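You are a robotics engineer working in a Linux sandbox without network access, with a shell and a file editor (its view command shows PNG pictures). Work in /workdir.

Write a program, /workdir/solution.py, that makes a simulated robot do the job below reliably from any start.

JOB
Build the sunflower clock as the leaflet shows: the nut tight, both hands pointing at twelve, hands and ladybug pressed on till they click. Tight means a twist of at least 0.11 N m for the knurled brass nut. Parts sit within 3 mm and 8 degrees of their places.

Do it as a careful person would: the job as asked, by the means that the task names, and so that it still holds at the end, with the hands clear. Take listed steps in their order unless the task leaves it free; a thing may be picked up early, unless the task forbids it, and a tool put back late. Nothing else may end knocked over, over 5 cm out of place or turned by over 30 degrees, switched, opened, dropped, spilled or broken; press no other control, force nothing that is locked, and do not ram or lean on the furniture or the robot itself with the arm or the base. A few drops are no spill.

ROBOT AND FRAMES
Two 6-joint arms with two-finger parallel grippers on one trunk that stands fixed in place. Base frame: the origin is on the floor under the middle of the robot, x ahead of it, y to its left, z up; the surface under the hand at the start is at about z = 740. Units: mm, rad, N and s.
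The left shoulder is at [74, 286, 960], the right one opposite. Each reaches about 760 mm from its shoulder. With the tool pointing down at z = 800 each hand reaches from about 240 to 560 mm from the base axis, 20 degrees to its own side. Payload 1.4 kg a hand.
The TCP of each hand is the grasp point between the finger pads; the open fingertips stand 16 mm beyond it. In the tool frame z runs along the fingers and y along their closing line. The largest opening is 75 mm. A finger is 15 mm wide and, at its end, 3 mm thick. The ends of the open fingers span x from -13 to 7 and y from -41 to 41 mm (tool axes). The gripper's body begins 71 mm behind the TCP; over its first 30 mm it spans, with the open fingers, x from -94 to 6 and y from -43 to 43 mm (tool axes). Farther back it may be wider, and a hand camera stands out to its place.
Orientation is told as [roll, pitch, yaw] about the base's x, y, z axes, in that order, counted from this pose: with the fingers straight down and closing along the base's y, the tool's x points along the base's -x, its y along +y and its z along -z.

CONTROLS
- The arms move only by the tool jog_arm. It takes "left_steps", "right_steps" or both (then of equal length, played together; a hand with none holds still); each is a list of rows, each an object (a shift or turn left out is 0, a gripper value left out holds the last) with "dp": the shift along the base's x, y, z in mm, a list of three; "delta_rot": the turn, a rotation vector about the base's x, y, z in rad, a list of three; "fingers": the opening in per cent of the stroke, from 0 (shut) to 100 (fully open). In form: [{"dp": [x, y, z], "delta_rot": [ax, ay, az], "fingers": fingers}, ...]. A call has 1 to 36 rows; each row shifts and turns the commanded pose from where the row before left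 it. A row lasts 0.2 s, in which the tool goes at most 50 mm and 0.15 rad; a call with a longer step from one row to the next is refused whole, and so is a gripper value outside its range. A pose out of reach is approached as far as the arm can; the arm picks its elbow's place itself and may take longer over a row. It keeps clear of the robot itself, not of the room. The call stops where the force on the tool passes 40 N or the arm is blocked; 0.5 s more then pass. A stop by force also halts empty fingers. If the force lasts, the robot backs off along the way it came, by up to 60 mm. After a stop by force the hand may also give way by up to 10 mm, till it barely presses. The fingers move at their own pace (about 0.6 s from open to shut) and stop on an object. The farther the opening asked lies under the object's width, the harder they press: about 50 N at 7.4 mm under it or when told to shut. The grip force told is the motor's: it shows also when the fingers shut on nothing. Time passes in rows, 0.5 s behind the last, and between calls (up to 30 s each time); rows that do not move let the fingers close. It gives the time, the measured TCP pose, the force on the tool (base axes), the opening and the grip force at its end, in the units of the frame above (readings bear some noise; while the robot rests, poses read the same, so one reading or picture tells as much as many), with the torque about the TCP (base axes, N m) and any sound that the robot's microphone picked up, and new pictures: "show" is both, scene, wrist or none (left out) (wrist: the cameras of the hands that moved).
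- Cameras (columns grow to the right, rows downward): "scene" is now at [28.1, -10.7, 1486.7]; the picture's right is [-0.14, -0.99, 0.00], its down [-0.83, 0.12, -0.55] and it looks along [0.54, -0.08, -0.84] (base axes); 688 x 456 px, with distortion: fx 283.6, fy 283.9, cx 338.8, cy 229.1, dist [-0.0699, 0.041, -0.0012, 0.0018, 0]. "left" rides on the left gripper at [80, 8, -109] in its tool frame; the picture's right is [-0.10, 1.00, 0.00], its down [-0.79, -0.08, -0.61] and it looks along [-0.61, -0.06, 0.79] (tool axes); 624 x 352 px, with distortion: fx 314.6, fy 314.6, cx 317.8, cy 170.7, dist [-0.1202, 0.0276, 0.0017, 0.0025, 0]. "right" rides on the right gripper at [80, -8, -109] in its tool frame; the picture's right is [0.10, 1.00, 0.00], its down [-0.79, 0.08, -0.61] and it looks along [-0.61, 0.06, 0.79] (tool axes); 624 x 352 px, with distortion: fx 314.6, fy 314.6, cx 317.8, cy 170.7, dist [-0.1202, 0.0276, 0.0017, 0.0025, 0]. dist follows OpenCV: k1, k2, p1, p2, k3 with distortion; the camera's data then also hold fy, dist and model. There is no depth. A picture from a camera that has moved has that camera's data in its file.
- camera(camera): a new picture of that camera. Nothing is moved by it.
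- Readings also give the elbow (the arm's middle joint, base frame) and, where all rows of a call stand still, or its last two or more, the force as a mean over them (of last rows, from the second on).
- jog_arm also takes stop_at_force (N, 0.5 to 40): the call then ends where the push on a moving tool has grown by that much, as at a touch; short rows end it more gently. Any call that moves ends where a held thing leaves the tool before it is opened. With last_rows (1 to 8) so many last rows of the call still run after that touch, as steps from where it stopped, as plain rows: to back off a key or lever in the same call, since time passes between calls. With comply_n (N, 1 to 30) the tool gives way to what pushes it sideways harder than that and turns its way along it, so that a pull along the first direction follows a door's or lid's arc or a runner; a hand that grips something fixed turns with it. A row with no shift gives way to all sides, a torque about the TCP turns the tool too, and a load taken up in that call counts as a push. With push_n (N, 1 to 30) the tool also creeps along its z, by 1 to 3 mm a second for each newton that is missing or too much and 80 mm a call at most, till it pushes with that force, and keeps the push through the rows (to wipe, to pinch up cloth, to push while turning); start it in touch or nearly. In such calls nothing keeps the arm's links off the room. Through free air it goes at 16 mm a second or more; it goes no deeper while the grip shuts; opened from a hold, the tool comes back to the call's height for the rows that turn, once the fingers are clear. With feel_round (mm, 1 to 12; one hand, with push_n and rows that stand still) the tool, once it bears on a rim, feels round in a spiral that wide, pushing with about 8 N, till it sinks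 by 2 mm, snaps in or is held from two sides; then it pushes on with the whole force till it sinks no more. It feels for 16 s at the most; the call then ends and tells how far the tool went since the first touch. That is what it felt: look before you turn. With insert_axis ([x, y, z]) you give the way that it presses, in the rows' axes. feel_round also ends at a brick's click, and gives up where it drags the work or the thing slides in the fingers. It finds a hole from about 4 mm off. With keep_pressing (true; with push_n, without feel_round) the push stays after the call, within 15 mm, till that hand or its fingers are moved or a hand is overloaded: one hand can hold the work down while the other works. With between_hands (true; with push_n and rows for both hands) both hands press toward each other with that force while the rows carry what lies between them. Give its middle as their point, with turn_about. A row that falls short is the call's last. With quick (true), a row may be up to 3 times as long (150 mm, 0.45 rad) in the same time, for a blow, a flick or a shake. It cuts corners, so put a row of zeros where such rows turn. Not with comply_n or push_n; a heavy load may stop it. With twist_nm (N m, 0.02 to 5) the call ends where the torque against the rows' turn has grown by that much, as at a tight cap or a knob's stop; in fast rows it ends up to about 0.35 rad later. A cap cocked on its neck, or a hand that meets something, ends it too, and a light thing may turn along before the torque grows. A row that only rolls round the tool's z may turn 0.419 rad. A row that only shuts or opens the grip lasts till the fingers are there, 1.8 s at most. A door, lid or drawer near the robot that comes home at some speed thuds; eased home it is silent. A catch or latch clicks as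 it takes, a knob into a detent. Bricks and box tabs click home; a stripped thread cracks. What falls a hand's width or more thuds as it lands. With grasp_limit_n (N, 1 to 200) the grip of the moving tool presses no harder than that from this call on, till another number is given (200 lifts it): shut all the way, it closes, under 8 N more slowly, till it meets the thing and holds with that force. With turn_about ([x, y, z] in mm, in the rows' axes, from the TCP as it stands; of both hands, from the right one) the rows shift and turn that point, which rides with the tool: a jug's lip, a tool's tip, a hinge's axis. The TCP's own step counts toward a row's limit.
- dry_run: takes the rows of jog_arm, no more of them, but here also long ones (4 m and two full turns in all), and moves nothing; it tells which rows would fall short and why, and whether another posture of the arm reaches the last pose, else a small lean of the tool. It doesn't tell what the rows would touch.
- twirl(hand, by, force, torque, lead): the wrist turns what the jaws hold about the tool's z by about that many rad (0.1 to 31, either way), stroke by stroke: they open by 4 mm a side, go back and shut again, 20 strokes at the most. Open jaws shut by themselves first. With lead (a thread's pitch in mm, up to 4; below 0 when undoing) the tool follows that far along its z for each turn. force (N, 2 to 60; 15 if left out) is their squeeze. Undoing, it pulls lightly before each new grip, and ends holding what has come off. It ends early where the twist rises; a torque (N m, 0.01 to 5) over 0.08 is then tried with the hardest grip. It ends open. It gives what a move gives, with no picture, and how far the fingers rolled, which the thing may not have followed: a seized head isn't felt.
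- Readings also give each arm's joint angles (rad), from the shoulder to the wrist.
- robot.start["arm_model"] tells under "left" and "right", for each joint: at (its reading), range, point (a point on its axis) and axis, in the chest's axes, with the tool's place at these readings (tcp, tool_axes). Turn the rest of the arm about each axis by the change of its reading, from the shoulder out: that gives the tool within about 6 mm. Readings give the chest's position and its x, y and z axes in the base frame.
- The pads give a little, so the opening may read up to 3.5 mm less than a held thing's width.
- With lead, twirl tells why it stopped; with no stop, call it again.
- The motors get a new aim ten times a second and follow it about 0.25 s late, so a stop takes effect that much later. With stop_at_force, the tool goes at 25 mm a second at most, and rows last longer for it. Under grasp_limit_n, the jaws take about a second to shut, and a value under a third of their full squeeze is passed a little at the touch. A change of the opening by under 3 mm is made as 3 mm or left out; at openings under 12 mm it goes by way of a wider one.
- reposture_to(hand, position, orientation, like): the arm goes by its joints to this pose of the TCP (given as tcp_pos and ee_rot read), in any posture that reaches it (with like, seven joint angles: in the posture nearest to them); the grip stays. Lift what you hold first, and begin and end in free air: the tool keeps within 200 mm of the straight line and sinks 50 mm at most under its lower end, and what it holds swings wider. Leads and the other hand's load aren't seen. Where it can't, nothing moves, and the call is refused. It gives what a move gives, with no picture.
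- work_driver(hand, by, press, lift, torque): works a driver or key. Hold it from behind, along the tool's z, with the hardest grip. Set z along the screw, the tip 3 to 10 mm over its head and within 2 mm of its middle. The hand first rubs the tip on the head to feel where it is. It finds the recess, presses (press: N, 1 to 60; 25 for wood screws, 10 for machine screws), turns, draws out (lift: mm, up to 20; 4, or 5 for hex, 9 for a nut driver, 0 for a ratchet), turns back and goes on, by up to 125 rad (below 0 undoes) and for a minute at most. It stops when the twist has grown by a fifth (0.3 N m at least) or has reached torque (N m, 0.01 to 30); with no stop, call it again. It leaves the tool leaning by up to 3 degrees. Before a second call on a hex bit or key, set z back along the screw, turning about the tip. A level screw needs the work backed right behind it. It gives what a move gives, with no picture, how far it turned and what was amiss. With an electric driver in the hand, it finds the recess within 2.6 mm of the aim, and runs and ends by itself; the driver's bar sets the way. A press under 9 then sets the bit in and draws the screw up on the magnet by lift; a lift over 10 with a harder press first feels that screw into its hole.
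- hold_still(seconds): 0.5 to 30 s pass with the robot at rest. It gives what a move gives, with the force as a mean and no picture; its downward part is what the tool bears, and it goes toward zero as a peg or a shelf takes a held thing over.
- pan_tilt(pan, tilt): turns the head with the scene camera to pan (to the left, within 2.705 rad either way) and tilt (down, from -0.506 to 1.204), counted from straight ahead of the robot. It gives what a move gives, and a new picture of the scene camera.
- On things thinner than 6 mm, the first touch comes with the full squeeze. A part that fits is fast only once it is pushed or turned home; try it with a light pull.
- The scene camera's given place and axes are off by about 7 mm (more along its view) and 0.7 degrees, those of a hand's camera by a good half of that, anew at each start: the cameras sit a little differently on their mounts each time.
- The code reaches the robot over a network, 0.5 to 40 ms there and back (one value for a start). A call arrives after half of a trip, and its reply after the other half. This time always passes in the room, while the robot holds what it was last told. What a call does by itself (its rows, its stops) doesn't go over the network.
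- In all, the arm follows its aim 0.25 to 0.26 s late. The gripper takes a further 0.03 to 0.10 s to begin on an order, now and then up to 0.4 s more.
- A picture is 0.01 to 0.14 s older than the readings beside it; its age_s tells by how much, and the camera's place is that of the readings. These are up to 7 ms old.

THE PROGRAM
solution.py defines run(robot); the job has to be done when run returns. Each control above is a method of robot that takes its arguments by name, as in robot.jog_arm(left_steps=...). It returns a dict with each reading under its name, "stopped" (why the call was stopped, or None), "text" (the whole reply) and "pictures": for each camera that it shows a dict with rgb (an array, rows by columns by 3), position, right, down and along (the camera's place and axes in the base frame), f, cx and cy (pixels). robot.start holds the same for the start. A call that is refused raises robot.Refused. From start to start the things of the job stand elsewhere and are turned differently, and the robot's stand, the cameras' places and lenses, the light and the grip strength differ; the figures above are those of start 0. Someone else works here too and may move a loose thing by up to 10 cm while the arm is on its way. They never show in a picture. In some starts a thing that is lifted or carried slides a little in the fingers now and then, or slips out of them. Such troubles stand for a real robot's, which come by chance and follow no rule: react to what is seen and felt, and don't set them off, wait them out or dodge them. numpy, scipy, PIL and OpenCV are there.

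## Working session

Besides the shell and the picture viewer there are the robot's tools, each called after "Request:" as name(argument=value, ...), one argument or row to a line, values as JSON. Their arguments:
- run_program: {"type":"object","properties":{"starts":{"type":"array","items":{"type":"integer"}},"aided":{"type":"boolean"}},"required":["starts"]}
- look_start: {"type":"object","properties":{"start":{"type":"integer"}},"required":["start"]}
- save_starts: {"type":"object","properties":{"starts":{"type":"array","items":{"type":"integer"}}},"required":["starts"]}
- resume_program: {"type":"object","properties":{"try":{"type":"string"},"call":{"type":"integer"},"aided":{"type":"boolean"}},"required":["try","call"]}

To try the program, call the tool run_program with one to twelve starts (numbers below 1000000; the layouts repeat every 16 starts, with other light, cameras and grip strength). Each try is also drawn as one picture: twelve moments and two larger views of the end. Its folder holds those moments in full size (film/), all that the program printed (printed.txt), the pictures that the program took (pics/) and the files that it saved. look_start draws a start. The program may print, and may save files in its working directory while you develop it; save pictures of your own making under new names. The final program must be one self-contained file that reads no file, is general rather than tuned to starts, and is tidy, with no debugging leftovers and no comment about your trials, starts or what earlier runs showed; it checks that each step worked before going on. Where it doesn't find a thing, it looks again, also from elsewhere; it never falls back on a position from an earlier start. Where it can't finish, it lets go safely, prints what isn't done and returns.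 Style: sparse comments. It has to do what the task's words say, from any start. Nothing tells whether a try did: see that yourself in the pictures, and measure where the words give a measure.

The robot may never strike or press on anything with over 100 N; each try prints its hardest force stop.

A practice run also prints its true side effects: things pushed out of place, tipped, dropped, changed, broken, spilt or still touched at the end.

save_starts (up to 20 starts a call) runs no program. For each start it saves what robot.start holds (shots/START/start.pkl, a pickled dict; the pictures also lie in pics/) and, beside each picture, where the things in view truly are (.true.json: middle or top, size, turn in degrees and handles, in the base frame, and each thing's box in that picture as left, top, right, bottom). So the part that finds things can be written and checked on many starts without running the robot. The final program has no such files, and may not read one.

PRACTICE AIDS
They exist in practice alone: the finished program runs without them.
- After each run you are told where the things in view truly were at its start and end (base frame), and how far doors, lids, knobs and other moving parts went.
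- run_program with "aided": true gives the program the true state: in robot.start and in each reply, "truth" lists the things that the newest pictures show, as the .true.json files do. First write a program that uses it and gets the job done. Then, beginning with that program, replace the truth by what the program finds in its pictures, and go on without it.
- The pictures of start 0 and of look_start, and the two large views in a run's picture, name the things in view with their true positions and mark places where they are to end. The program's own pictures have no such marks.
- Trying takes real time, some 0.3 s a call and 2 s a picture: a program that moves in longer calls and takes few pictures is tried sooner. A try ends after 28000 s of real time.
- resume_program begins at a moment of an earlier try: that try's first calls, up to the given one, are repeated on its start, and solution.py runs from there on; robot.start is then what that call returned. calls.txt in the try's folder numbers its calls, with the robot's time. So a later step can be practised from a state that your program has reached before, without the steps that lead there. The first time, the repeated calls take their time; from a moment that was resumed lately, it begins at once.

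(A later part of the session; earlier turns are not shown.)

```bash
cd /workdir && cat src/35_find.py src/40_kin.py src/45_arm.py
```

```text
# ---------------------------------------------------------------- finding things

def overhead(view, z, box, mm):
    """The pixels of a grid on the plane z (rows along y), and which of them show it."""
    x, y = np.meshgrid(np.arange(box[0], box[1], mm), np.arange(box[2], box[3], mm))
    X = apply(inv(view.T), np.stack([x, y, np.full(x.shape, float(z))], -1))
    uv = view.pixels(X)
    known = view.within(uv) & (np.hypot(X[..., 0], X[..., 1]) < 1.7 * X[..., 2])
    if view.hand:
        known &= sample(view.masked, uv) == 0
    return uv, known


def stencil(parts, mm, yaw):
    """Weights for each colour that a group shows from above, and for a band around it; its origin is in the middle."""
    blocks = [(c, apply(T, b)) for s, T in parts for c, b in zip(s.colours, s.blocks)]
    blocks += [("hole", apply(T, rim) + UP * 0.1) for s, T in parts for rim in s.rims]
    skirt = 0.35 * min(parts[0][0].top, 22) + mm
    n = math.ceil((max(np.linalg.norm(b[:, :2], axis=1).max() for _, b in blocks) + skirt + 8) / mm)
    names = sorted({c for c, _ in blocks})
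    fine = np.zeros((6 * n + 3,) * 2, np.uint8)
    for c, b in sorted(blocks, key=lambda block: block[1][:, 2].max()):
        points = ((turned(b[:, :2], yaw) / mm + n) * 3 + 1).round().astype(np.int32)
        cv2.fillConvexPoly(fine, cv2.convexHull(points), names.index(c) + 1)
    away = cv2.distanceTransform((fine == 0).astype(np.uint8), cv2.DIST_L2, 3) * mm / 3

    def coarse(mask):
        return cv2.resize(mask.astype(np.float32), (2 * n + 1,) * 2, interpolation=cv2.INTER_AREA)

    masks = {c: coarse(fine == k + 1) for k, c in enumerate(names) if c != "hole"}
    masks = {c: m for c, m in masks.items() if m.sum() > 0.03 * (fine > 0).sum() / 9}
    area, band_ = sum(m.sum() for m in masks.values()), coarse((away > skirt) & (away < skirt + 7))
    return {c: m / area for c, m in masks.items()}, band_ / band_.sum()


def spot(view, parts, z, box, most=1, bare=True, least=0.55):
    """Rough poses of a group that lies at the height z within box, with bare table around it or not."""
    main = parts[0][0]
    size = max(norm(T[:2, 3]) + s.radius for s, T in parts)
    mm = 4.0 if size > 70 else 2.5 if size > 30 else 1.5
    wide = np.array(box) + np.array([-1, 1, -1, 1]) * (size + 20)
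    uv, known = overhead(view, z + 1.2 * main.middle[2], wide, mm)

    @functools.lru_cache(maxsize=None)
    def layer(colour):
        return np.where(known, sample(view.colour({"white": "bright"}.get(colour, colour)), uv), np.float32(0.4))

    rest = layer("table") if bare else 1 - layer(main.colours[0])
    count = 1 if main in (SHAPES["dial"], SHAPES["nut"]) else 72 if size > 150 else 24 if size > 30 else 12
    best, which = np.zeros_like(rest), np.zeros_like(rest)
    for yaw in np.arange(count) * 2 * math.pi / count:
        inside, outside = stencil(parts, mm, yaw)
        score = sum(cv2.filter2D(layer(c), -1, m) for c, m in inside.items()) * cv2.filter2D(rest, -1, outside)
        which[score > best] = yaw
        best = np.maximum(best, score)
    found = []
    while len(found) < most and best.max() > least:
        row, col = np.unravel_index(best.argmax(), best.shape)
        T = flat(wide[0] + col * mm, wide[2] + row * mm, z, which[row, col])
        cv2.circle(best, (int(col), int(row)), int(0.4 * main.radius / mm), 0, -1)
        apart = all(norm(apply(T, main.middle) - apply(U, main.middle)) > 0.55 * main.radius for U in found)
        if apart and box[0] <= T[0, 3] <= box[1] and box[2] <= T[1, 3] <= box[3]:
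            found.append(T)
    return found


def around(T, reach):
    return T[0, 3] - reach, T[0, 3] + reach, T[1, 3] - reach, T[1, 3] + reach


@functools.lru_cache(maxsize=None)
def numerals():
    image = np.zeros((640, 640), np.uint8)
    for hour in range(1, 13):
        (w, h), _ = cv2.getTextSize(str(hour), cv2.FONT_HERSHEY_SIMPLEX, 2.3, 10)
        x, y = 320 + 252 * math.sin(hour * math.pi / 6), 320 - 252 * math.cos(hour * math.pi / 6)
        cv2.putText(image, str(hour), (round(x - w / 2), round(y + h / 2 - 3)), cv2.FONT_HERSHEY_SIMPLEX, 2.3, 255, 10)
    return cv2.GaussianBlur(image.astype(np.float32), (0, 0), 3)


def dial_heading(view, T):
    """The dial's pose with x toward its twelve, and how far that reading leads the next best."""
    a, r = np.meshgrid(np.arange(360) * math.pi / 180, np.arange(52.0, 75.0))
    P = np.stack([r * np.cos(a), r * np.sin(a), np.full(a.shape, 5.0)], -1)
    uv = view.project(apply(T, P))
    known = view.within(uv) & ((sample(view.masked, uv) == 0) if view.hand else True)
    if known.mean() < 0.3:
        return T, 0.0
    seen = sample(view.rgb[..., 2], uv)
    seen = (seen - seen[known].mean()) * known
    model = sample(numerals(), 319.5 - 4 * P[..., 1::-1])
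    model -= model.mean()
    rolled = [np.roll(model, k, 1) * known for k in range(360)]
    match = np.array([(m * seen).sum() / (norm(m) * norm(seen) + 1e-9) for m in rolled])
    k = int(match.argmax())
    rival = np.roll(match, -k)[15:-15].max()
    return T @ flat(0, 0, 0, math.radians(k)), match[k] - rival


def find_leaflet(view):
    """The leaflet as a wedge that leans back from its foot, or None."""
    box, mm = (450, 1300, -800, 800), 4.0
    uv, known = overhead(view, TABLE, box, mm)
    bright = known & (sample(view.colour("bright"), uv) > 0.5)
    bright = cv2.morphologyEx(bright.astype(np.uint8), cv2.MORPH_CLOSE, np.ones((5, 5), np.uint8))
    for contour in sorted(cv2.findContours(bright, cv2.RETR_EXTERNAL, cv2.CHAIN_APPROX_NONE)[0], key=len)[:-4:-1]:
        hull = cv2.approxPolyDP(cv2.convexHull(contour), 3, True)[:, 0] * mm + box[::2]
        for a, b in zip(hull, np.roll(hull, -1, 0)):
            mid, along = (a + b) / 2, a - b
            if 330 < along[1] < 520 and abs(along[0]) < 0.5 * along[1] and mid[0] < 900 and abs(mid[1]) < 500:
                return flat(*mid, TABLE, math.atan2(-along[0], along[1]))
    return None


# ---------------------------------------------------------------- the arms

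JOINTS = [0, 1, 3, 4, 5, 6]
STIFFNESS = np.array([80.0, 80.0, 80.0, 10.0, 10.0, 10.0])


def about(axis, a):
    c, s = math.cos(a), math.sin(a)
    return np.array([[[1, 0, 0], [0, c, -s], [0, s, c]], [[c, 0, s], [0, 1, 0], [-s, 0, c]],
                     [[c, -s, 0], [s, c, 0], [0, 0, 1]]][axis])


class Chain:
    """Kinematics in closed form: a turret, three parallel pitch joints, a yaw joint and a roll joint."""

    def __init__(self, model, chest):
        # The left arm counts its turret, yaw and roll the other way round.
        sign, middle = np.array([1, 0, 0, 0, 1, 1]) * (model["axis"][0][2] - 1) + 1, np.eye(6)[4] * math.pi / 2
        q, *stops = (np.c_[model["at"], model["range"]][JOINTS].T - middle) * sign + middle
        self.low, self.high = np.sort(stops, axis=0)
        P, roll = np.array(model["point"])[JOINTS] + chest, unit(np.array(model["axis"][-1]))
        self.base = P[0] * [1, 1, 0]
        wrist = P[5] + roll * (roll @ (P[4] - P[5]))
        plane = (np.vstack([P[1:4], wrist]) - self.base) @ about(2, q[0])
        spots = plane[:, 2] + 1j * plane[:, 0]
        self.shoulder = spots[0]
        self.links = np.diff(spots) * np.exp(-1j * np.cumsum(q[1:4]))
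        self.tool = np.eye(4)
        axes = Rotation.from_matrix(np.array(model["tool_axes"]).T).as_matrix()
        self.tool = inv(self.fk(q)) @ pose(np.array(model["tcp"]) + chest, axes)
        self.flange = inv(self.tool)

    def fk(self, q):
        w = self.shoulder + self.links @ np.exp(1j * np.cumsum(q[1:4]))
        turret = about(2, q[0])
        R = turret @ about(1, q[1] + q[2] + q[3]) @ about(0, q[4] - math.pi / 2) @ about(2, q[5])
        return pose(self.base + turret @ [w.imag, 0, w.real], R) @ self.tool

    def ik(self, T):
        """The joints for T; beyond reach, those of the stretched arm."""
        W = T @ self.flange
        x, y, z = W[:3, 3] - self.base
        turret = math.atan2(y, x)
        R = about(2, -turret) @ W[:3, :3]
        pitch = math.atan2(R[0, 2], R[2, 2]) % (2 * math.pi)
        upper, fore, hand = self.links
        d = z + 1j * math.hypot(x, y) - self.shoulder - hand * cmath.exp(1j * pitch)
        cosine = (abs(d) ** 2 - abs(upper) ** 2 - abs(fore) ** 2) / (2 * abs(upper) * abs(fore))
        elbow = math.acos(min(1.0, max(-1.0, cosine))) - cmath.phase(fore / upper)
        lift = cmath.phase(d / (upper + fore * cmath.exp(1j * elbow)))
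        yaw = math.pi / 2 - math.asin(min(1.0, max(-1.0, R[1, 2])))
        return np.array([turret, lift, elbow, pitch - lift - elbow, yaw, math.atan2(R[1, 0], R[1, 1])])

    def flex(self, q, force):
        """How far the motors' aim must lead for the tool to push with this force."""
        p = self.fk(q)[:3, 3]
        return np.array([(self.fk(q + d)[:3, 3] - p) @ force for d in np.eye(6) * 1e-3]) / STIFFNESS

    def slack(self, q):
        """How far q is from the joints' stops and from the stretched arm."""
        return min((q - self.low).min(), (self.high - q).min(), (q[2] - 0.45) / 3)


LEVER = np.array([420.0, 420.0, 300.0, 240.0, 170.0, 60.0])
WRIST = np.array([0, 0, 0, 1, 1, 1])


class Trouble(Exception):
    """A step went wrong and has to be begun anew."""


def tool_pose(reply, side):
    return pose(reply[side + "_tcp_pos"], Rotation.from_euler("xyz", reply[side + "_ee_rot"]).as_matrix() @ DOWN)


def stance(p, yaw, pitch=0.0):
    return pose(p, about(2, yaw) @ about(1, pitch) @ DOWN)


class Arm:
    """Poses are true ones; q is what the motors read. Their aim leads that by centre, give or take the friction."""

    def __init__(self, robot, side):
        self.robot, self.side = robot, side
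        self.chain = Chain(robot.start["arm_model"][side], np.array(robot.start["chest position"]))
        self.aim, self.doubt = tool_pose(robot.start, side), 0.5
        self.offset, self.centre = np.zeros(6), np.zeros(6)
        self.friction = np.array([4.5, 14.0, 5.0, 3.0, 4.0, 3.5]) * 1e-3
        self.play, self.lag, self.pushing, self.heard = 0.003, 0.0, 0.0, ""
        self.parked = self.calibrated = False
        self.q = self.chain.ik(tool_pose(robot.start, side))
        self.take(robot.start)
        self.mount = self.find_mount(robot.start["pictures"][side])

    def find_mount(self, pic):
        view = View(pic)
        given = inv(view.T) @ tool_pose(self.reply, self.side)
        hand = [(gripper(self.side, round(self.width, 1)), HERE)]
        found = fit(view, hand, given, [6, 4, 6, 0.005, 0.005, 0.005], reaches=(30, 25, 15, 10, 8, 5, 3, 2))
        return inv(found.T if found.good(0.4, 60) else given)

    def take(self, reply):
        q = self.chain.ik(tool_pose(reply, self.side))
        self.lag = float(np.clip(self.lag + (q[0] - self.q[0]) / self.play, -1, 1))
        self.reply, self.q, self.width = reply, q, reply[self.side + "_width"]
        self.heard += str(reply.get("heard", ""))

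    @property
    def joints(self):
        return self.q + self.offset - np.eye(6)[0] * self.play * self.lag

    @property
    def T(self):
        return self.chain.fk(self.joints)

    def bearing(self, p):
        return math.atan2(p[1] - self.chain.base[1], p[0] - self.chain.base[0])

    def points(self, opening):
        return gripper_points(self.side, float(min(75, math.ceil(opening))))

    def slack(self, T, opening=40):
        """How freely the arm takes the pose T; below zero it can't, or meets the plate that it stands on."""
        q = self.chain.ik(T) - self.offset
        slack = self.chain.slack(q)
        if slack > 0 and T[0, 3] < 345:
            P = np.vstack([apply(U, self.points(opening)) for U in (T, self.chain.fk(q))])
            if ((P[:, 0] < 168) & (P[:, 2] < 854) & (np.abs(P[:, 1]) < 490)).any():
                return -1.0
        return slack

    def view(self):
        view = View(self.reply["pictures"][self.side], self.T @ self.mount)
        view.hand = [(gripper(self.side, round(self.width, 1)), inv(self.mount))]
        return view

    def jog(self, rows, show=False, **options):
        self.parked = False
        self.take(self.robot.jog_arm(**{self.side + "_steps": rows}, show="wrist" if show else "none", **options))
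        why = self.reply["stopped"] or next((key for key in self.reply if "out of reach" in key), None)
        if why:
            self.aim, self.doubt, self.pushing = self.chain.fk(self.q + self.centre), 1.0, 0.0
        return why

    def grip(self, opening, show=False):
        self.jog([{"fingers": min(100.0, opening / 0.75)}] + [{}] * show, show)

    def follow(self, path, opening=None, show=False, free=True, push=0.0, **options):
        """Runs through true joint angles, a row each, leading every joint by its friction and the push down.

        Gives why it was stopped; in free air a stop is trouble."""
        q0, steps = self.q, np.diff(np.vstack([self.joints, path]), axis=0)
        rows, way, lag, pushes = [], np.zeros(6), self.lag, np.broadcast_to(push, len(path))
        total, aim = np.abs(steps.sum(0)) * LEVER, self.aim
        for k, goal in enumerate(path):
            ahead = steps[k:k + 3].sum(0)
            way = np.where((np.abs(ahead) * LEVER > 0.3) | ((way == 0) & (total > 0.15)), np.sign(ahead), way)
            lag = way[0] or lag
            wanted = goal - self.offset + np.eye(6)[0] * self.play * lag
            lead = self.centre + way * self.friction + (self.chain.flex(goal, -UP * pushes[k]) if pushes[k] else 0)
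            T = self.chain.fk(np.clip(wanted + lead, self.chain.low, self.chain.high))
            n = math.ceil(max(norm(T[:3, 3] - aim[:3, 3]) / 49, norm(rotvec(T[:3, :3] @ aim[:3, :3].T)) / 0.148, 1))
            for left in range(n, 0, -1):
                dp = ((T[:3, 3] - aim[:3, 3]) / left).round(1)
                turn = (rotvec(T[:3, :3] @ aim[:3, :3].T) / left).round(4)
                aim = pose(aim[:3, 3] + dp, rot(turn) @ aim[:3, :3])
                rows.append({"dp": dp.tolist(), "delta_rot": turn.tolist()})
        if opening is not None:
            rows[0]["fingers"] = min(100.0, opening / 0.75)
        rows += [{}] * show
        for k in range(0, len(rows), 36):
            why = self.jog(rows[k:k + 36], show and k + 36 >= len(rows), **options)
            if why and free:
                raise Trouble("the %s arm was stopped: %s" % (self.side, why))
            if why:
                return why
        self.aim, self.pushing = aim, pushes[-1]
        if free:
            lead = self.chain.ik(aim) - self.q - self.centre
            moved = (self.q - q0) * way > 0.003
            error = lead - np.where(moved, way * self.friction, np.clip(lead, -self.friction, self.friction))
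            self.centre += error * self.doubt
            if self.doubt < 1:
                self.friction = np.clip(self.friction + 0.1 * np.clip(error * way, -0.01, 0.01), 0.001, 0.06)
            self.doubt = 1.0 if self.doubt == 1 and not moved[:4].all() else 0.5
        return None

    def straight(self, A, B, step=25.0):
        shift, turn = B[:3, 3] - A[:3, 3], rotvec(B[:3, :3] @ A[:3, :3].T)
        n = math.ceil(max(norm(shift) / step, norm(turn) / 0.1))
        return [self.chain.ik(pose(A[:3, 3] + shift * s, rot(turn * s) @ A[:3, :3])) for s in np.arange(1, n + 1) / max(n, 1)]

    def arc(self, A, B):
        """From A to B by way of the joints, without sinking under the straight line."""
        a, b = self.chain.ik(A), self.chain.ik(B)
        n = math.ceil(max(np.abs(b - a).max() / 0.135, abs(b[0] - a[0] - b[5] + a[5]) / 0.135,
                          (np.abs(b - a) * LEVER)[[0, 2]].max() / 42, norm(B[:3, 3] - A[:3, 3]) / 42, 1))
        path = []
        for s in np.arange(1, n + 1) / n:
            q = a + (b - a) * s
            P = self.chain.fk(q)
            P[2, 3] = A[2, 3] + (B[2, 3] - A[2, 3]) * s
            level = self.chain.ik(P)
            path.append(level if self.chain.slack(level - self.offset) > 0 else q)
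        return path

    def glide(self, path, **options):
        """Follows a path and eases into its end."""
        path = [self.joints] + path
        return self.follow(path[1:-1] + [0.3 * path[max(-2, -len(path))] + 0.7 * path[-1], path[-1]], **options)

    def line(self, T, step=25.0, **options):
        return self.glide(self.straight(self.T, T, step), **options)

    def trimmed(self, H, goal):
        """Joints that bring what is held at H to the goal's place and heading, with the turret and elbow at rest."""
        def miss(q):
            E = inv(goal) @ self.chain.fk(q) @ H
            return np.r_[E[:3, 3], heading(E)]

        q, moves = self.joints, np.eye(6)[[1, 3, 4, 5]]
        for _ in range(3):
            J = np.array([miss(q + 1e-4 * d) - miss(q) for d in moves]).T / 1e-4
            q = q - np.linalg.solve(J, miss(q)) @ moves
        return q

    def aim_at(self, H, goal, within):
        """Sets the wrist so that the shoulder alone will lower what is held at H to the goal; gives that last turn."""
        for _ in range(5):
            error = self.trimmed(H, goal) - self.joints
            reach = np.abs(error * WRIST * LEVER)
            if reach.max() < within:
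                break
            self.follow([self.joints + error * (reach > within / 2)])
        return max(0.0, (self.trimmed(H, goal) - self.joints)[1])

    def bear(self, T, force, rows=4, **options):
        """Stays at the pose T, in touch, and changes the push down."""
        pushes = np.r_[np.linspace(self.pushing, force, rows + 1)[1:], force]
        return self.follow([self.chain.ik(T)] * len(pushes), free=False, push=pushes, **options)
```

```bash
cd /workdir && cat src/50_bench.py src/60_plan.py
```

```text
# ---------------------------------------------------------------- what lies where

BENCH = (190, 800, -740, 700)
TURNS = {"movement": ANY[::3], "orange petal": ENDS, "yellow petal": ENDS, "leaf": ENDS, "rack": ENDS}


class Thing:
    def __init__(self, kind, T, racked=False):
        self.kind, self.T, self.racked, self.pulls = kind, T, racked, 0

    @property
    def shape(self):
        return SHAPES[self.kind]

    @property
    def middle(self):
        return apply(self.T, self.shape.middle)


def stand_off(T, distance=75.0):
    return T @ pose((-0.15 * distance, 0, -distance))


class Bench:
    """The table as far as it is known, and the moves that serve to know it."""

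    def __init__(self, robot):
        self.robot = robot
        self.arms = [Arm(robot, "right"), Arm(robot, "left")]
        self.clock = self.rack = self.held = self.H = None
        self.built = [(SHAPES["back"], HERE)]
        self.open = {kind: list(seats) for kind, seats in SEATS.items()}
        self.loose, self.fixtures, self.ground = [], {}, None
        self.skew = np.zeros(3)

    def obstacles(self, without=None):
        things = [(s, self.clock @ T) for s, T in self.built] if self.clock is not None else []
        things += [(SHAPES["rack"], self.rack)] if self.rack is not None else []
        return things + list(self.fixtures.items()) + [(t.shape, t.T) for t in self.loose if t is not without]

    def travel(self, arm, T, opening=None, show=False):
        """To the pose T, as low as clears everything."""
        for other in self.arms:
            if other is not arm:
                self.park(other)
        self.cross(arm, T, opening, show)

    def cross(self, arm, T, opening=None, show=False):
        points = arm.points(max(arm.width, opening or 0))
        if self.held:
            points = np.vstack([points, apply(self.H, self.held.shape.points[::3])])
        A, things = arm.T, self.obstacles(self.held)

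        def clear(q):
            U = arm.chain.fk(q)
            P = apply(U, points)
            return P[:, 2].min() > TABLE + 12 and arm.slack(U, arm.width) > -1 and gap(P, things) > 11

        for z in np.r_[np.arange(min(A[2, 3], T[2, 3]), 900, 10), 900]:
            a, b = raised(A, max(0, z - A[2, 3])), raised(T, max(0, z - T[2, 3]))
            over = [arm.chain.ik(a)] + arm.arc(a, b)
            if all(clear(p + (q - p) * s) for p, q in zip(over, over[1:]) for s in (0, 0.33, 0.67)):
                break
        rise = arm.straight(A, a, 30)
        if rise and opening is not None:
            arm.follow(rise)
            rise = []
        arm.glide(rise + over[1:] + arm.straight(b, T, 30), opening=opening, show=show)

    def park(self, arm):
        if not arm.parked:
            turn = -1.25 * SIDE[arm.side]
            self.cross(arm, stance(arm.chain.base + [240 * math.cos(turn), 240 * math.sin(turn), 950], turn))
            arm.parked = True

    def on_rack(self):
        return [(SHAPES["rack"], HERE)] + [(t.shape, ON_RACK[t.kind]) for t in self.loose if t.racked]

    def set_rack(self, T):
        self.rack = T
        for thing in self.loose:
            if thing.racked:
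                thing.T = T @ ON_RACK[thing.kind]

    def is_built(self, kind, T):
        middle = apply(inv(self.clock) @ T, SHAPES[kind].middle)
        return any(s is SHAPES[kind] and norm((apply(U, s.middle) - middle)[:2]) < 25 for s, U in self.built)

    def survey(self):
        """Finds the clock and the loose parts from above, with the arms out of the way."""
        for arm in self.arms:
            self.park(arm)
        if self.ground is None:
            self.loose = [Thing(kind, HERE, True) for kind in ON_RACK]
        wanted = {kind: len(seats) for kind, seats in self.open.items() if kind not in ON_RACK}
        found, clock, rack = [], None, None
        for pan in (0.0, -0.45, 0.45):
            view = View(self.robot.pan_tilt(pan=pan, tilt=1.05)["pictures"]["scene"])
            view.T[:3, 3] += self.skew
            for T in spot(view, self.built, TABLE, BENCH, least=0.5):
                if self.clock is not None and norm((self.clock - T)[:2, 3]) < 15:
                    view.T[:2, 3] += (self.clock - T)[:2, 3]
                    T = self.clock
                self.clock = clock = T if clock is None else clock
            if clock is None:
                continue
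            if rack is None:
                rack = next(iter(spot(view, self.on_rack(), TABLE, BENCH, least=0.6)), None)
            if LEAFLET not in self.fixtures and (foot := find_leaflet(view)) is not None:
                self.fixtures[LEAFLET] = foot
            for kind, n in wanted.items():
                z = next((t.T[2, 3] for t in self.loose if t.kind == kind), TABLE + DIAL_STAND * (kind == "dial"))
                for T in spot(view, [(SHAPES[kind], HERE)], z, BENCH, n + 2, least=0.6) if n else ():
                    thing = Thing(kind, T)
                    if wanted[kind] and not self.is_built(kind, T) and all(norm(t.middle - thing.middle) > 22 for t in found):
                        found.append(thing)
                        wanted[kind] -= 1
            if not any(wanted.values()) and (rack is not None or self.rack is not None):
                break
        if clock is None:
            raise Trouble("the clock's back is not to be seen")
        if rack is None and self.rack is None:
            raise Trouble("the rack is not to be seen")
        self.loose = found + [t for t in self.loose if t.kind in ON_RACK]
        self.set_rack(self.rack if rack is None else rack)
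        if self.ground is None:
            self.ground = np.vstack([apply(T, s.corners)[:, :2] for s, T in self.obstacles() if s is not LEAFLET])
            self.fixtures.update({STAND: levelled(t.T, TABLE) for t in found if t.kind == "dial"})
        log("survey", wanted, [(t.kind[:3], t.T[:2, 3].round()) for t in found if t.kind in ("ladybug", "dial")])  #D

    def eyeing(self, arm, target, yaw, pitch, distance):
        """The tool's pose that has target in the clear part of its picture."""
        T = stance((0, 0, 0), arm.bearing(target) + yaw, pitch)
        T[:3, 3] = target - T[:3, :3] @ (np.array([-0.49, 0, 0.87]) * distance + arm.mount[:3, 3])
        return T

    def calibrate(self, arm):
        """Learns how far each joint is off its reading, from several views of the clock."""
        first = not any(a.calibrated for a in self.arms)
        start, seen = self.clock, []
        sigma = np.r_[[0.03] * 6, (10, 10, 0.1) if first else (2, 2, 0.01)]

        def misfit(x):
            clock = inv(levelled(start, TABLE) @ flat(x[6], x[7], 0, x[8]))
            each = [untwist(clock @ arm.chain.fk(q + x[:6]) @ T) / [1.5, 1.5, 0.8, 0.004, 0.004, 0.004] for q, T in seen]
            return np.r_[np.concatenate(each), x / sigma]

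        for yaw, pitch in ((-0.9, -0.2), (0, -0.55), (0, 0.1), (0.9, -0.2)):
            poses = (self.eyeing(arm, levelled(self.clock, TABLE)[:3, 3], yaw * -SIDE[arm.side] * k, pitch - more, d)
                     for k, more, d in ((1, 0, 255), (0.8, 0.2, 280), (0.7, 0.4, 310), (0.6, 0.55, 350), (0.5, 0.7, 380)))
            T = next((T for T in poses if arm.slack(T, 75) > 0.02 and T[2, 3] > 835), None)
            if T is None:
                continue
            self.travel(arm, T, show=True)
            view = arm.view()
            found = self.clock_in(view, [20, 20, 20, 0.1, 0.1, 0.1], (30, 20, 14, 10, 8, 5, 3, 2, 2))
            if found is not None:
                seen.append((arm.joints - arm.offset, arm.mount @ inv(view.T) @ found))
                x = least_squares(misfit, np.zeros(9), x_scale=sigma).x
                log(" cal", untwist(inv(self.clock) @ found) * DEG, x * 1e3)  #D
                arm.offset, self.clock = x[:6], levelled(start, TABLE) @ flat(x[6], x[7], 0, x[8])
        if len(seen) < 2:
            raise Trouble("the %s hand's camera doesn't find the clock" % arm.side)
        arm.calibrated = True
        shift = (self.clock - start)[:3, 3] * [1, 1, 0]
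        if first and norm(shift) < 30:
            self.skew = shift
            for T in [t.T for t in self.loose] + list(self.fixtures.values()) + [self.rack]:
                T[:3, 3] += shift

    def clock_in(self, view, sigma, reaches, others=()):
        found = refine(view, self.built, self.clock, sigma, others, reaches)
        if not found.good(0.5, 40):
            for T in spot(view, self.built, TABLE, around(self.clock, 130), least=0.4):
                again = refine(view, self.built, T, np.maximum(sigma, [8, 8, 3, 0, 0, 0.1]), others, (20, 14, 8, 5, 3, 2, 2))
                found = max(found, again, key=lambda f: f.share)
        log("   clock %.2f %d" % (found.share, found.count), untwist(inv(self.clock) @ found.T) * DEG)  #D
        return found.T if found.good(0.36, 30) else None

    def pin_down(self, view, thing, T, turns=(0,), reaches=(10, 7, 5, 3, 2, 2), sigma=None):
        """The best fit of a thing near the pose T."""
        mid, others = pose(thing.shape.middle), [(s, U) for s, U in self.obstacles(thing) if norm((U - T)[:2, 3]) < 220]
        if sigma is None:
            firm = thing.kind in SNAPS or thing.kind == "nut"
            sigma = [4, 4, 3, 0.1, 0.1, 0.15] if lean(T) > 0.06 else [6, 6, 0.3 if firm else 2, 0.01, 0.01, 0.2]
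        fits = [refine(view, [(thing.shape, HERE)], T @ mid @ flat(0, 0, 0, a) @ inv(mid), sigma, others, reaches) for a in turns]
        found = max(fits, key=lambda f: f.share)
        if thing.kind == "dial":
            found.T, lead = dial_heading(view, found.T)
            found.share *= lead > 0.04
            log("   dial lead %.2f" % lead)  #D
        log("   %s %s %d" % (thing.kind, " ".join("%.2f" % f.share for f in fits), found.count), untwist(inv(T) @ found.T) * DEG)  #D
        return found

    def rescan(self, view, target):
        """Brings the things near the target up to date; tells whether the target was among them."""
        box, seen = around(pose(target.middle), 115), False
        if target.racked:
            for T in spot(view, self.on_rack(), TABLE, around(self.rack, 130), least=0.4):
                mid = pose(SHAPES["rack"].middle)
                fits = [refine(view, self.on_rack(), T @ mid @ flat(0, 0, 0, a) @ inv(mid), [6, 6, 2, 0.01, 0.01, 0.2],
                               reaches=(14, 10, 7, 5, 3, 2, 2)) for a in ENDS]
                found = max(fits, key=lambda f: f.share)
                log("   rack", [round(f.share, 2) for f in fits], untwist(inv(self.rack) @ found.T) * DEG)  #D
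                if found.good(0.4, 60):
                    self.set_rack(found.T)
        for kind in SEATS:
            mine = [t for t in self.loose if t.kind == kind and not t.racked and norm(t.middle - target.middle) < 200]
            if not mine or (kind == "dial" and mine[0] is not target):
                continue
            z = TABLE + DIAL_STAND * (kind == "dial" and mine[0].T[2, 3] > TABLE + 12)
            poses = [T for T in spot(view, [(SHAPES[kind], HERE)], z, box, len(mine) + 1) if not self.is_built(kind, T)]
            cost = np.array([[norm(apply(T, t.shape.middle) - t.middle) for T in poses] for t in mine])
            for i, j in zip(*linear_sum_assignment(np.sqrt(cost))):
                thing = mine[i]
                if cost[i, j] < (150 if thing is target else 25):
                    found = self.pin_down(view, thing, poses[j], TURNS.get(kind, (0,)) if thing is target else (0,))
                    if found.good(0.45, 12):
                        thing.T, seen = found.T, seen or thing is target
        if not seen:
            found = self.pin_down(view, target, target.T, TURNS.get(target.kind, (0,)))
            seen = found.good(0.55, 15)
            target.T = found.T if seen else target.T
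        return seen


# ---------------------------------------------------------------- choosing a way

PITCHES = (0.0, -0.2, -0.35, -0.5, -0.63, -0.75, -0.85, 0.25)
DETOUR = 0.6


@functools.lru_cache(maxsize=None)
def hold(kind, pitch, yaw):
    """The tool's pose in the frame of the part that it takes."""
    x, z, _ = HOLDS[kind][yaw]
    R = stance((0, 0, 0), yaw, pitch)[:3, :3]
    anchor = 4 if pitch < 0 else -2 if pitch > 0 else 0
    return pose(np.array([x, 0, z + 3 * abs(math.sin(pitch))]) - R @ [anchor, 0, TIP], R)


def foremost(scores, n=4):
    """The best few ways of each arm."""
    ranked = sorted(scores, key=scores.get, reverse=True)
    return [way for side in SIDE for way in [w for w in ranked if w[0].side == side][:n]]


def beyond(P, points):
    """How far points of the plane lie outside the hull of others."""
    walls = ConvexHull(points[:, :2]).equations
    return (P[..., :2] @ walls[:, :2].T + walls[:, 2]).max(-1)


def apart(P, things):
    return np.min([np.full(P.shape[:-1], 99.0)] + [beyond(P, apply(T, b)) for s, T in things for b in s.blocks], axis=0)


def between(A, B, n):
    """Level poses from A to B, A left out."""
    turn = wrap(heading(B) - heading(A))
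    return [flat(*(A + (B - A) * s)[:3, 3], heading(A) + turn * s) for s in np.arange(1, n + 1) / n]


def fingertip(arm, p, lean_, spin):
    """The pose of the shut tool that leans outward and has its tip at p."""
    return stance(p, arm.bearing(p), -lean_) @ flat(0, 0, -TIP, spin)


class Planner(Bench):
    """A way is (arm, pitch, yaw): the tool's lean about its closing line, and its heading on the part."""

    def rate(self, kind, T, way, things, lift=50):
        """How well a way serves for the part at the pose T; None if it doesn't."""
        arm, pitch, yaw = way
        U, width = T @ hold(kind, pitch, yaw), HOLDS[kind][yaw][2]
        slack = arm.slack(U, width + 16)
        if slack > 0.012:
            slack = min(slack, arm.slack(raised(U, lift)), arm.slack(stand_off(U), width + 16))
        if slack <= 0.012:
            return None
        points = arm.points(width + 8)
        if apply(U, points[-18:])[:, 2].min() < TABLE + 6:
            return None
        room = min(gap(apply(V, points), things) for V in (U, stand_off(U, 20)))
        if room < 0.5:
            return None
        awkward = 0.1 * abs(math.sin(yaw)) * (kind in SNAPS) + 0.1 * (width > 60)
        return 2.5 * min(slack - 0.08, 0) + 0.04 * min(room - 5, 0) - 0.5 * pitch ** 2 - 0.1 * abs(pitch) - awkward

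    def ways(self, kind):
        return list(itertools.product(self.arms, PITCHES, HOLDS[kind]))

    def takes(self, thing, T, ways=None):
        things = [(s, U) for s, U in self.obstacles(thing) if norm((U - T)[:2, 3]) < s.radius + 200]
        rated = ((way, self.rate(thing.kind, T, way, things)) for way in ways or self.ways(thing.kind))
        return {way: score for way, score in rated if score is not None}

    def puts(self, kind, seat, clock, things):
        if kind == "nut":
            spans = {(arm, pitch): np.ptp(self.stroke(arm, pitch, clock)) for arm in self.arms for pitch in PITCHES}
            return {way: 0.15 * min(spans[way[:2]] - 2.5, 0) - 2 * way[1] ** 2 for way in self.ways(kind) if spans[way[:2]] > 0.5}
        lift = LEDGES[kind][0] - seat[2, 3] + 25
        rated = ((way, self.rate(kind, clock @ seat, way, things, lift)) for way in self.ways(kind))
        return {way: score - 1.5 * way[1] ** 2 for way, score in rated if score is not None}

    def stroke(self, arm, pitch, clock):
        """The widest span of headings through which the arm can turn the nut."""
        seat, G = levelled(clock, TABLE) @ SEATS["nut"][0], hold("nut", pitch, 0)
        yaws = arm.bearing(seat[:3, 3]) + np.arange(-2.2, 2.21, 0.1)
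        free = [all(arm.slack(flat(*seat[:3, 3], a) @ raised(G, h)) > 0.035 for h in (0, 35)) for a in yaws]
        spans = [[a for a, _ in group] for ok, group in itertools.groupby(zip(yaws, free), lambda pair: pair[1]) if ok]
        widest = max(spans, key=len, default=[0])
        return widest[0], widest[-1]

    def places(self, thing):
        """Points of the table that have room for the thing's middle, the nearest to the clock first."""
        x, y = np.meshgrid(np.arange(250, 620, 20.0), np.arange(-560, 500, 20.0))
        P, size = np.c_[x.ravel(), y.ravel()], thing.shape.bound
        taken = self.obstacles(thing) + [(SHAPES[k], self.clock @ s) for k in self.open for s in self.open[k]]
        room = np.minimum(apart(P, taken), -beyond(P, self.ground))
        order = np.argsort(np.hypot(*(P - [380, self.clock[1, 3]]).T) - 4 * np.minimum(room, size + 30))
        return [P[k] for k in order if room[k] > size + 4]

    def relay(self, thing, takes, puts):
        """The score of a way and a pose on the table to bring the thing to, from where one of the puts can take it."""
        options = []
        for n, place in enumerate(self.places(thing)):
            if len({k for *_, k in options}) > 7:
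                break
            for yaw in ANY:
                T = flat(*place, TABLE, yaw) @ pose(-thing.shape.middle * [1, 1, 0])
                there = self.takes(thing, T, foremost(takes))
                onward = self.takes(thing, T, foremost(puts)) if there else None
                if onward:
                    way = max(there, key=lambda w: there[w] + takes[w])
                    score = 0.3 * there[way] + takes[way] + max(onward[w] + puts[w] for w in onward) - 0.002 * n
                    options.append((score - DETOUR, way, T, n))
        return max(options, key=lambda option: option[0], default=(-9, None, None, 0))[:3]

    def plan(self, kind):
        """The next move for this kind: the thing, a seat, a way to take it, and a pose on the table if it goes by one."""
        things, seats = [t for t in self.loose if t.kind == kind], self.open[kind]
        if not things:
            raise Trouble("no %s is to be seen" % kind)
        takes = [self.takes(t, t.T) for t in things]
        puts = [self.puts(kind, s, self.clock, self.obstacles()) for s in seats]
        direct = [[max(((a[w] + b[w], w) for w in a if w in b), key=lambda pair: pair[0], default=(-9, None))
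                   for b in puts] for a in takes]
        relayed = np.add.outer(*([max(a.values(), default=-3) for a in rated] for rated in (takes, puts))) - DETOUR
        worth = np.maximum(relayed, [[score for score, _ in row] for row in direct])

        def urge(pair):
            i, j = pair
            way = direct[i][j][1] if worth[i, j] > relayed[i, j] else max(takes[i], key=takes[i].get, default=None)
            return worth[i, j] + (way is not None and 0.6 * (not way[0].parked))

        i, j = max(zip(*linear_sum_assignment(-worth)), key=urge)
        score, way = direct[i][j]
        if takes[i] and puts[j] and score < relayed[i, j]:
            other, carry, T = self.relay(things[i], takes[i], puts[j])
            if other > score:
                return things[i], seats[j], carry, T
        return things[i], seats[j], way, None

    def pull(self, thing):
        """The best way to draw a thing nearer with a fingertip: score, arm, the tool's pose on it, and the shift."""
        others = [(s, U) for s, U in self.obstacles(thing) if s is not STAND and norm((U - thing.T)[:2, 3]) < s.radius + 330]
        outline_, options = apply(thing.T, thing.shape.points[::4]), []
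        near, top = PRESS_AT[thing.kind]
        for arm in self.arms:
            out = unit((thing.middle - arm.chain.base) * [1, 1, 0])
            tip = np.r_[(thing.middle - near * out)[:2], thing.T[2, 3] + top]
            tools = [fingertip(arm, tip, a, spin) for a in (0.3, 0.45, 0.6, 0.75, 0.9, 1.0) for spin in SIDES]
            tools = [U for U in tools if min(arm.slack(V, 0) for V in (U, raised(U, 25), stand_off(U))) > 0.025]
            for turn in (0, 0.3, -0.3, 0.6, -0.6, 0.9, -0.9):
                lane, fit_ = -about(2, turn) @ out, tools
                for length in (25, 45) if thing.T[2, 3] > TABLE + 12 else range(20, 161, 20):
                    fit_ = [U for U in fit_ if arm.slack(pose(lane * length) @ U, 0) > 0.02 and
                            all(gap(apply(pose(lane * d) @ U, arm.points(0)), others) > 5 for d in (length - 20, length))]
                    if not fit_ or apart(outline_ + lane * length, others).min() < 3:
                        break
                    takes = self.takes(thing, pose(lane * length) @ thing.T)
                    left = norm((thing.middle + lane * length - arm.chain.base)[:2])
                    score = max(takes.values(), default=-left / 400) - 0.001 * length - 0.05 * abs(turn)
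                    options.append((score, arm, inv(thing.T) @ fit_[0], lane * length))
        return max(options, key=lambda option: option[0], default=(-9, None, None, None))

    def strain(self, clock):
        """How far beyond easy reach the open seats would lie."""
        total = 0.0
        for kind, seats in self.open.items():
            arms = self.arms
            if kind in ON_RACK:
                arms = [min(arms, key=lambda arm: norm(self.rack[:3, 3] - arm.chain.base))]
            for seat in seats:
                p = apply(clock @ seat, SHAPES[kind].middle * (kind not in ON_RACK))
                reach = min(norm((p - arm.chain.base)[:2]) for arm in arms)
                total += (max(0, reach - (440 if kind in ON_RACK else 490), 3 * (265 - p[0])) / 50) ** 2
        return total

    def better_place(self):
        """A way to take the clock by its movement and a pose to slide it to, where its open seats are nearer; or None."""
        clock, seat = levelled(self.clock, TABLE), SEATS["movement"][0]
        mine = [(s, T) for s, T in self.built if s is not SHAPES["movement"]]
        others = self.obstacles()[len(self.built):]
        outline_ = np.vstack([apply(T, s.points[s.points[:, 2] < 0.1][::3]) for s, T in mine])
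        goals = [flat(*(clock[:3, 3] + [x, y, 0]), heading(clock) + a)
                 for x in range(-140, 1, 20) for y in range(-120, 121, 20) for a in (0, 0.4, -0.4, 0.9, -0.9, 1.5, -1.5)]
        costs = [self.strain(T) + norm((T - clock)[:2, 3]) / 100 + abs(wrap(heading(T) - heading(clock))) for T in goals]
        here = self.puts("movement", seat, clock, [(s, clock @ T) for s, T in mine] + others)
        most = 0.7 * self.strain(clock) - 0.5
        for k in [k for k in np.argsort(costs) if costs[k] < most][:250]:
            swept = np.array([apply(T, outline_) for T in between(clock, goals[k], 6)])
            if beyond(swept[-1], self.ground).max() < 3 and apart(swept, others).min() > min(10, apart(apply(clock, outline_), others).min()):
                for way in sorted(here, key=here.get, reverse=True):
                    if all(self.rate("movement", T @ seat, way, others) is not None for T in between(clock, goals[k], 4)):
                        return way, goals[k]
        return None
```

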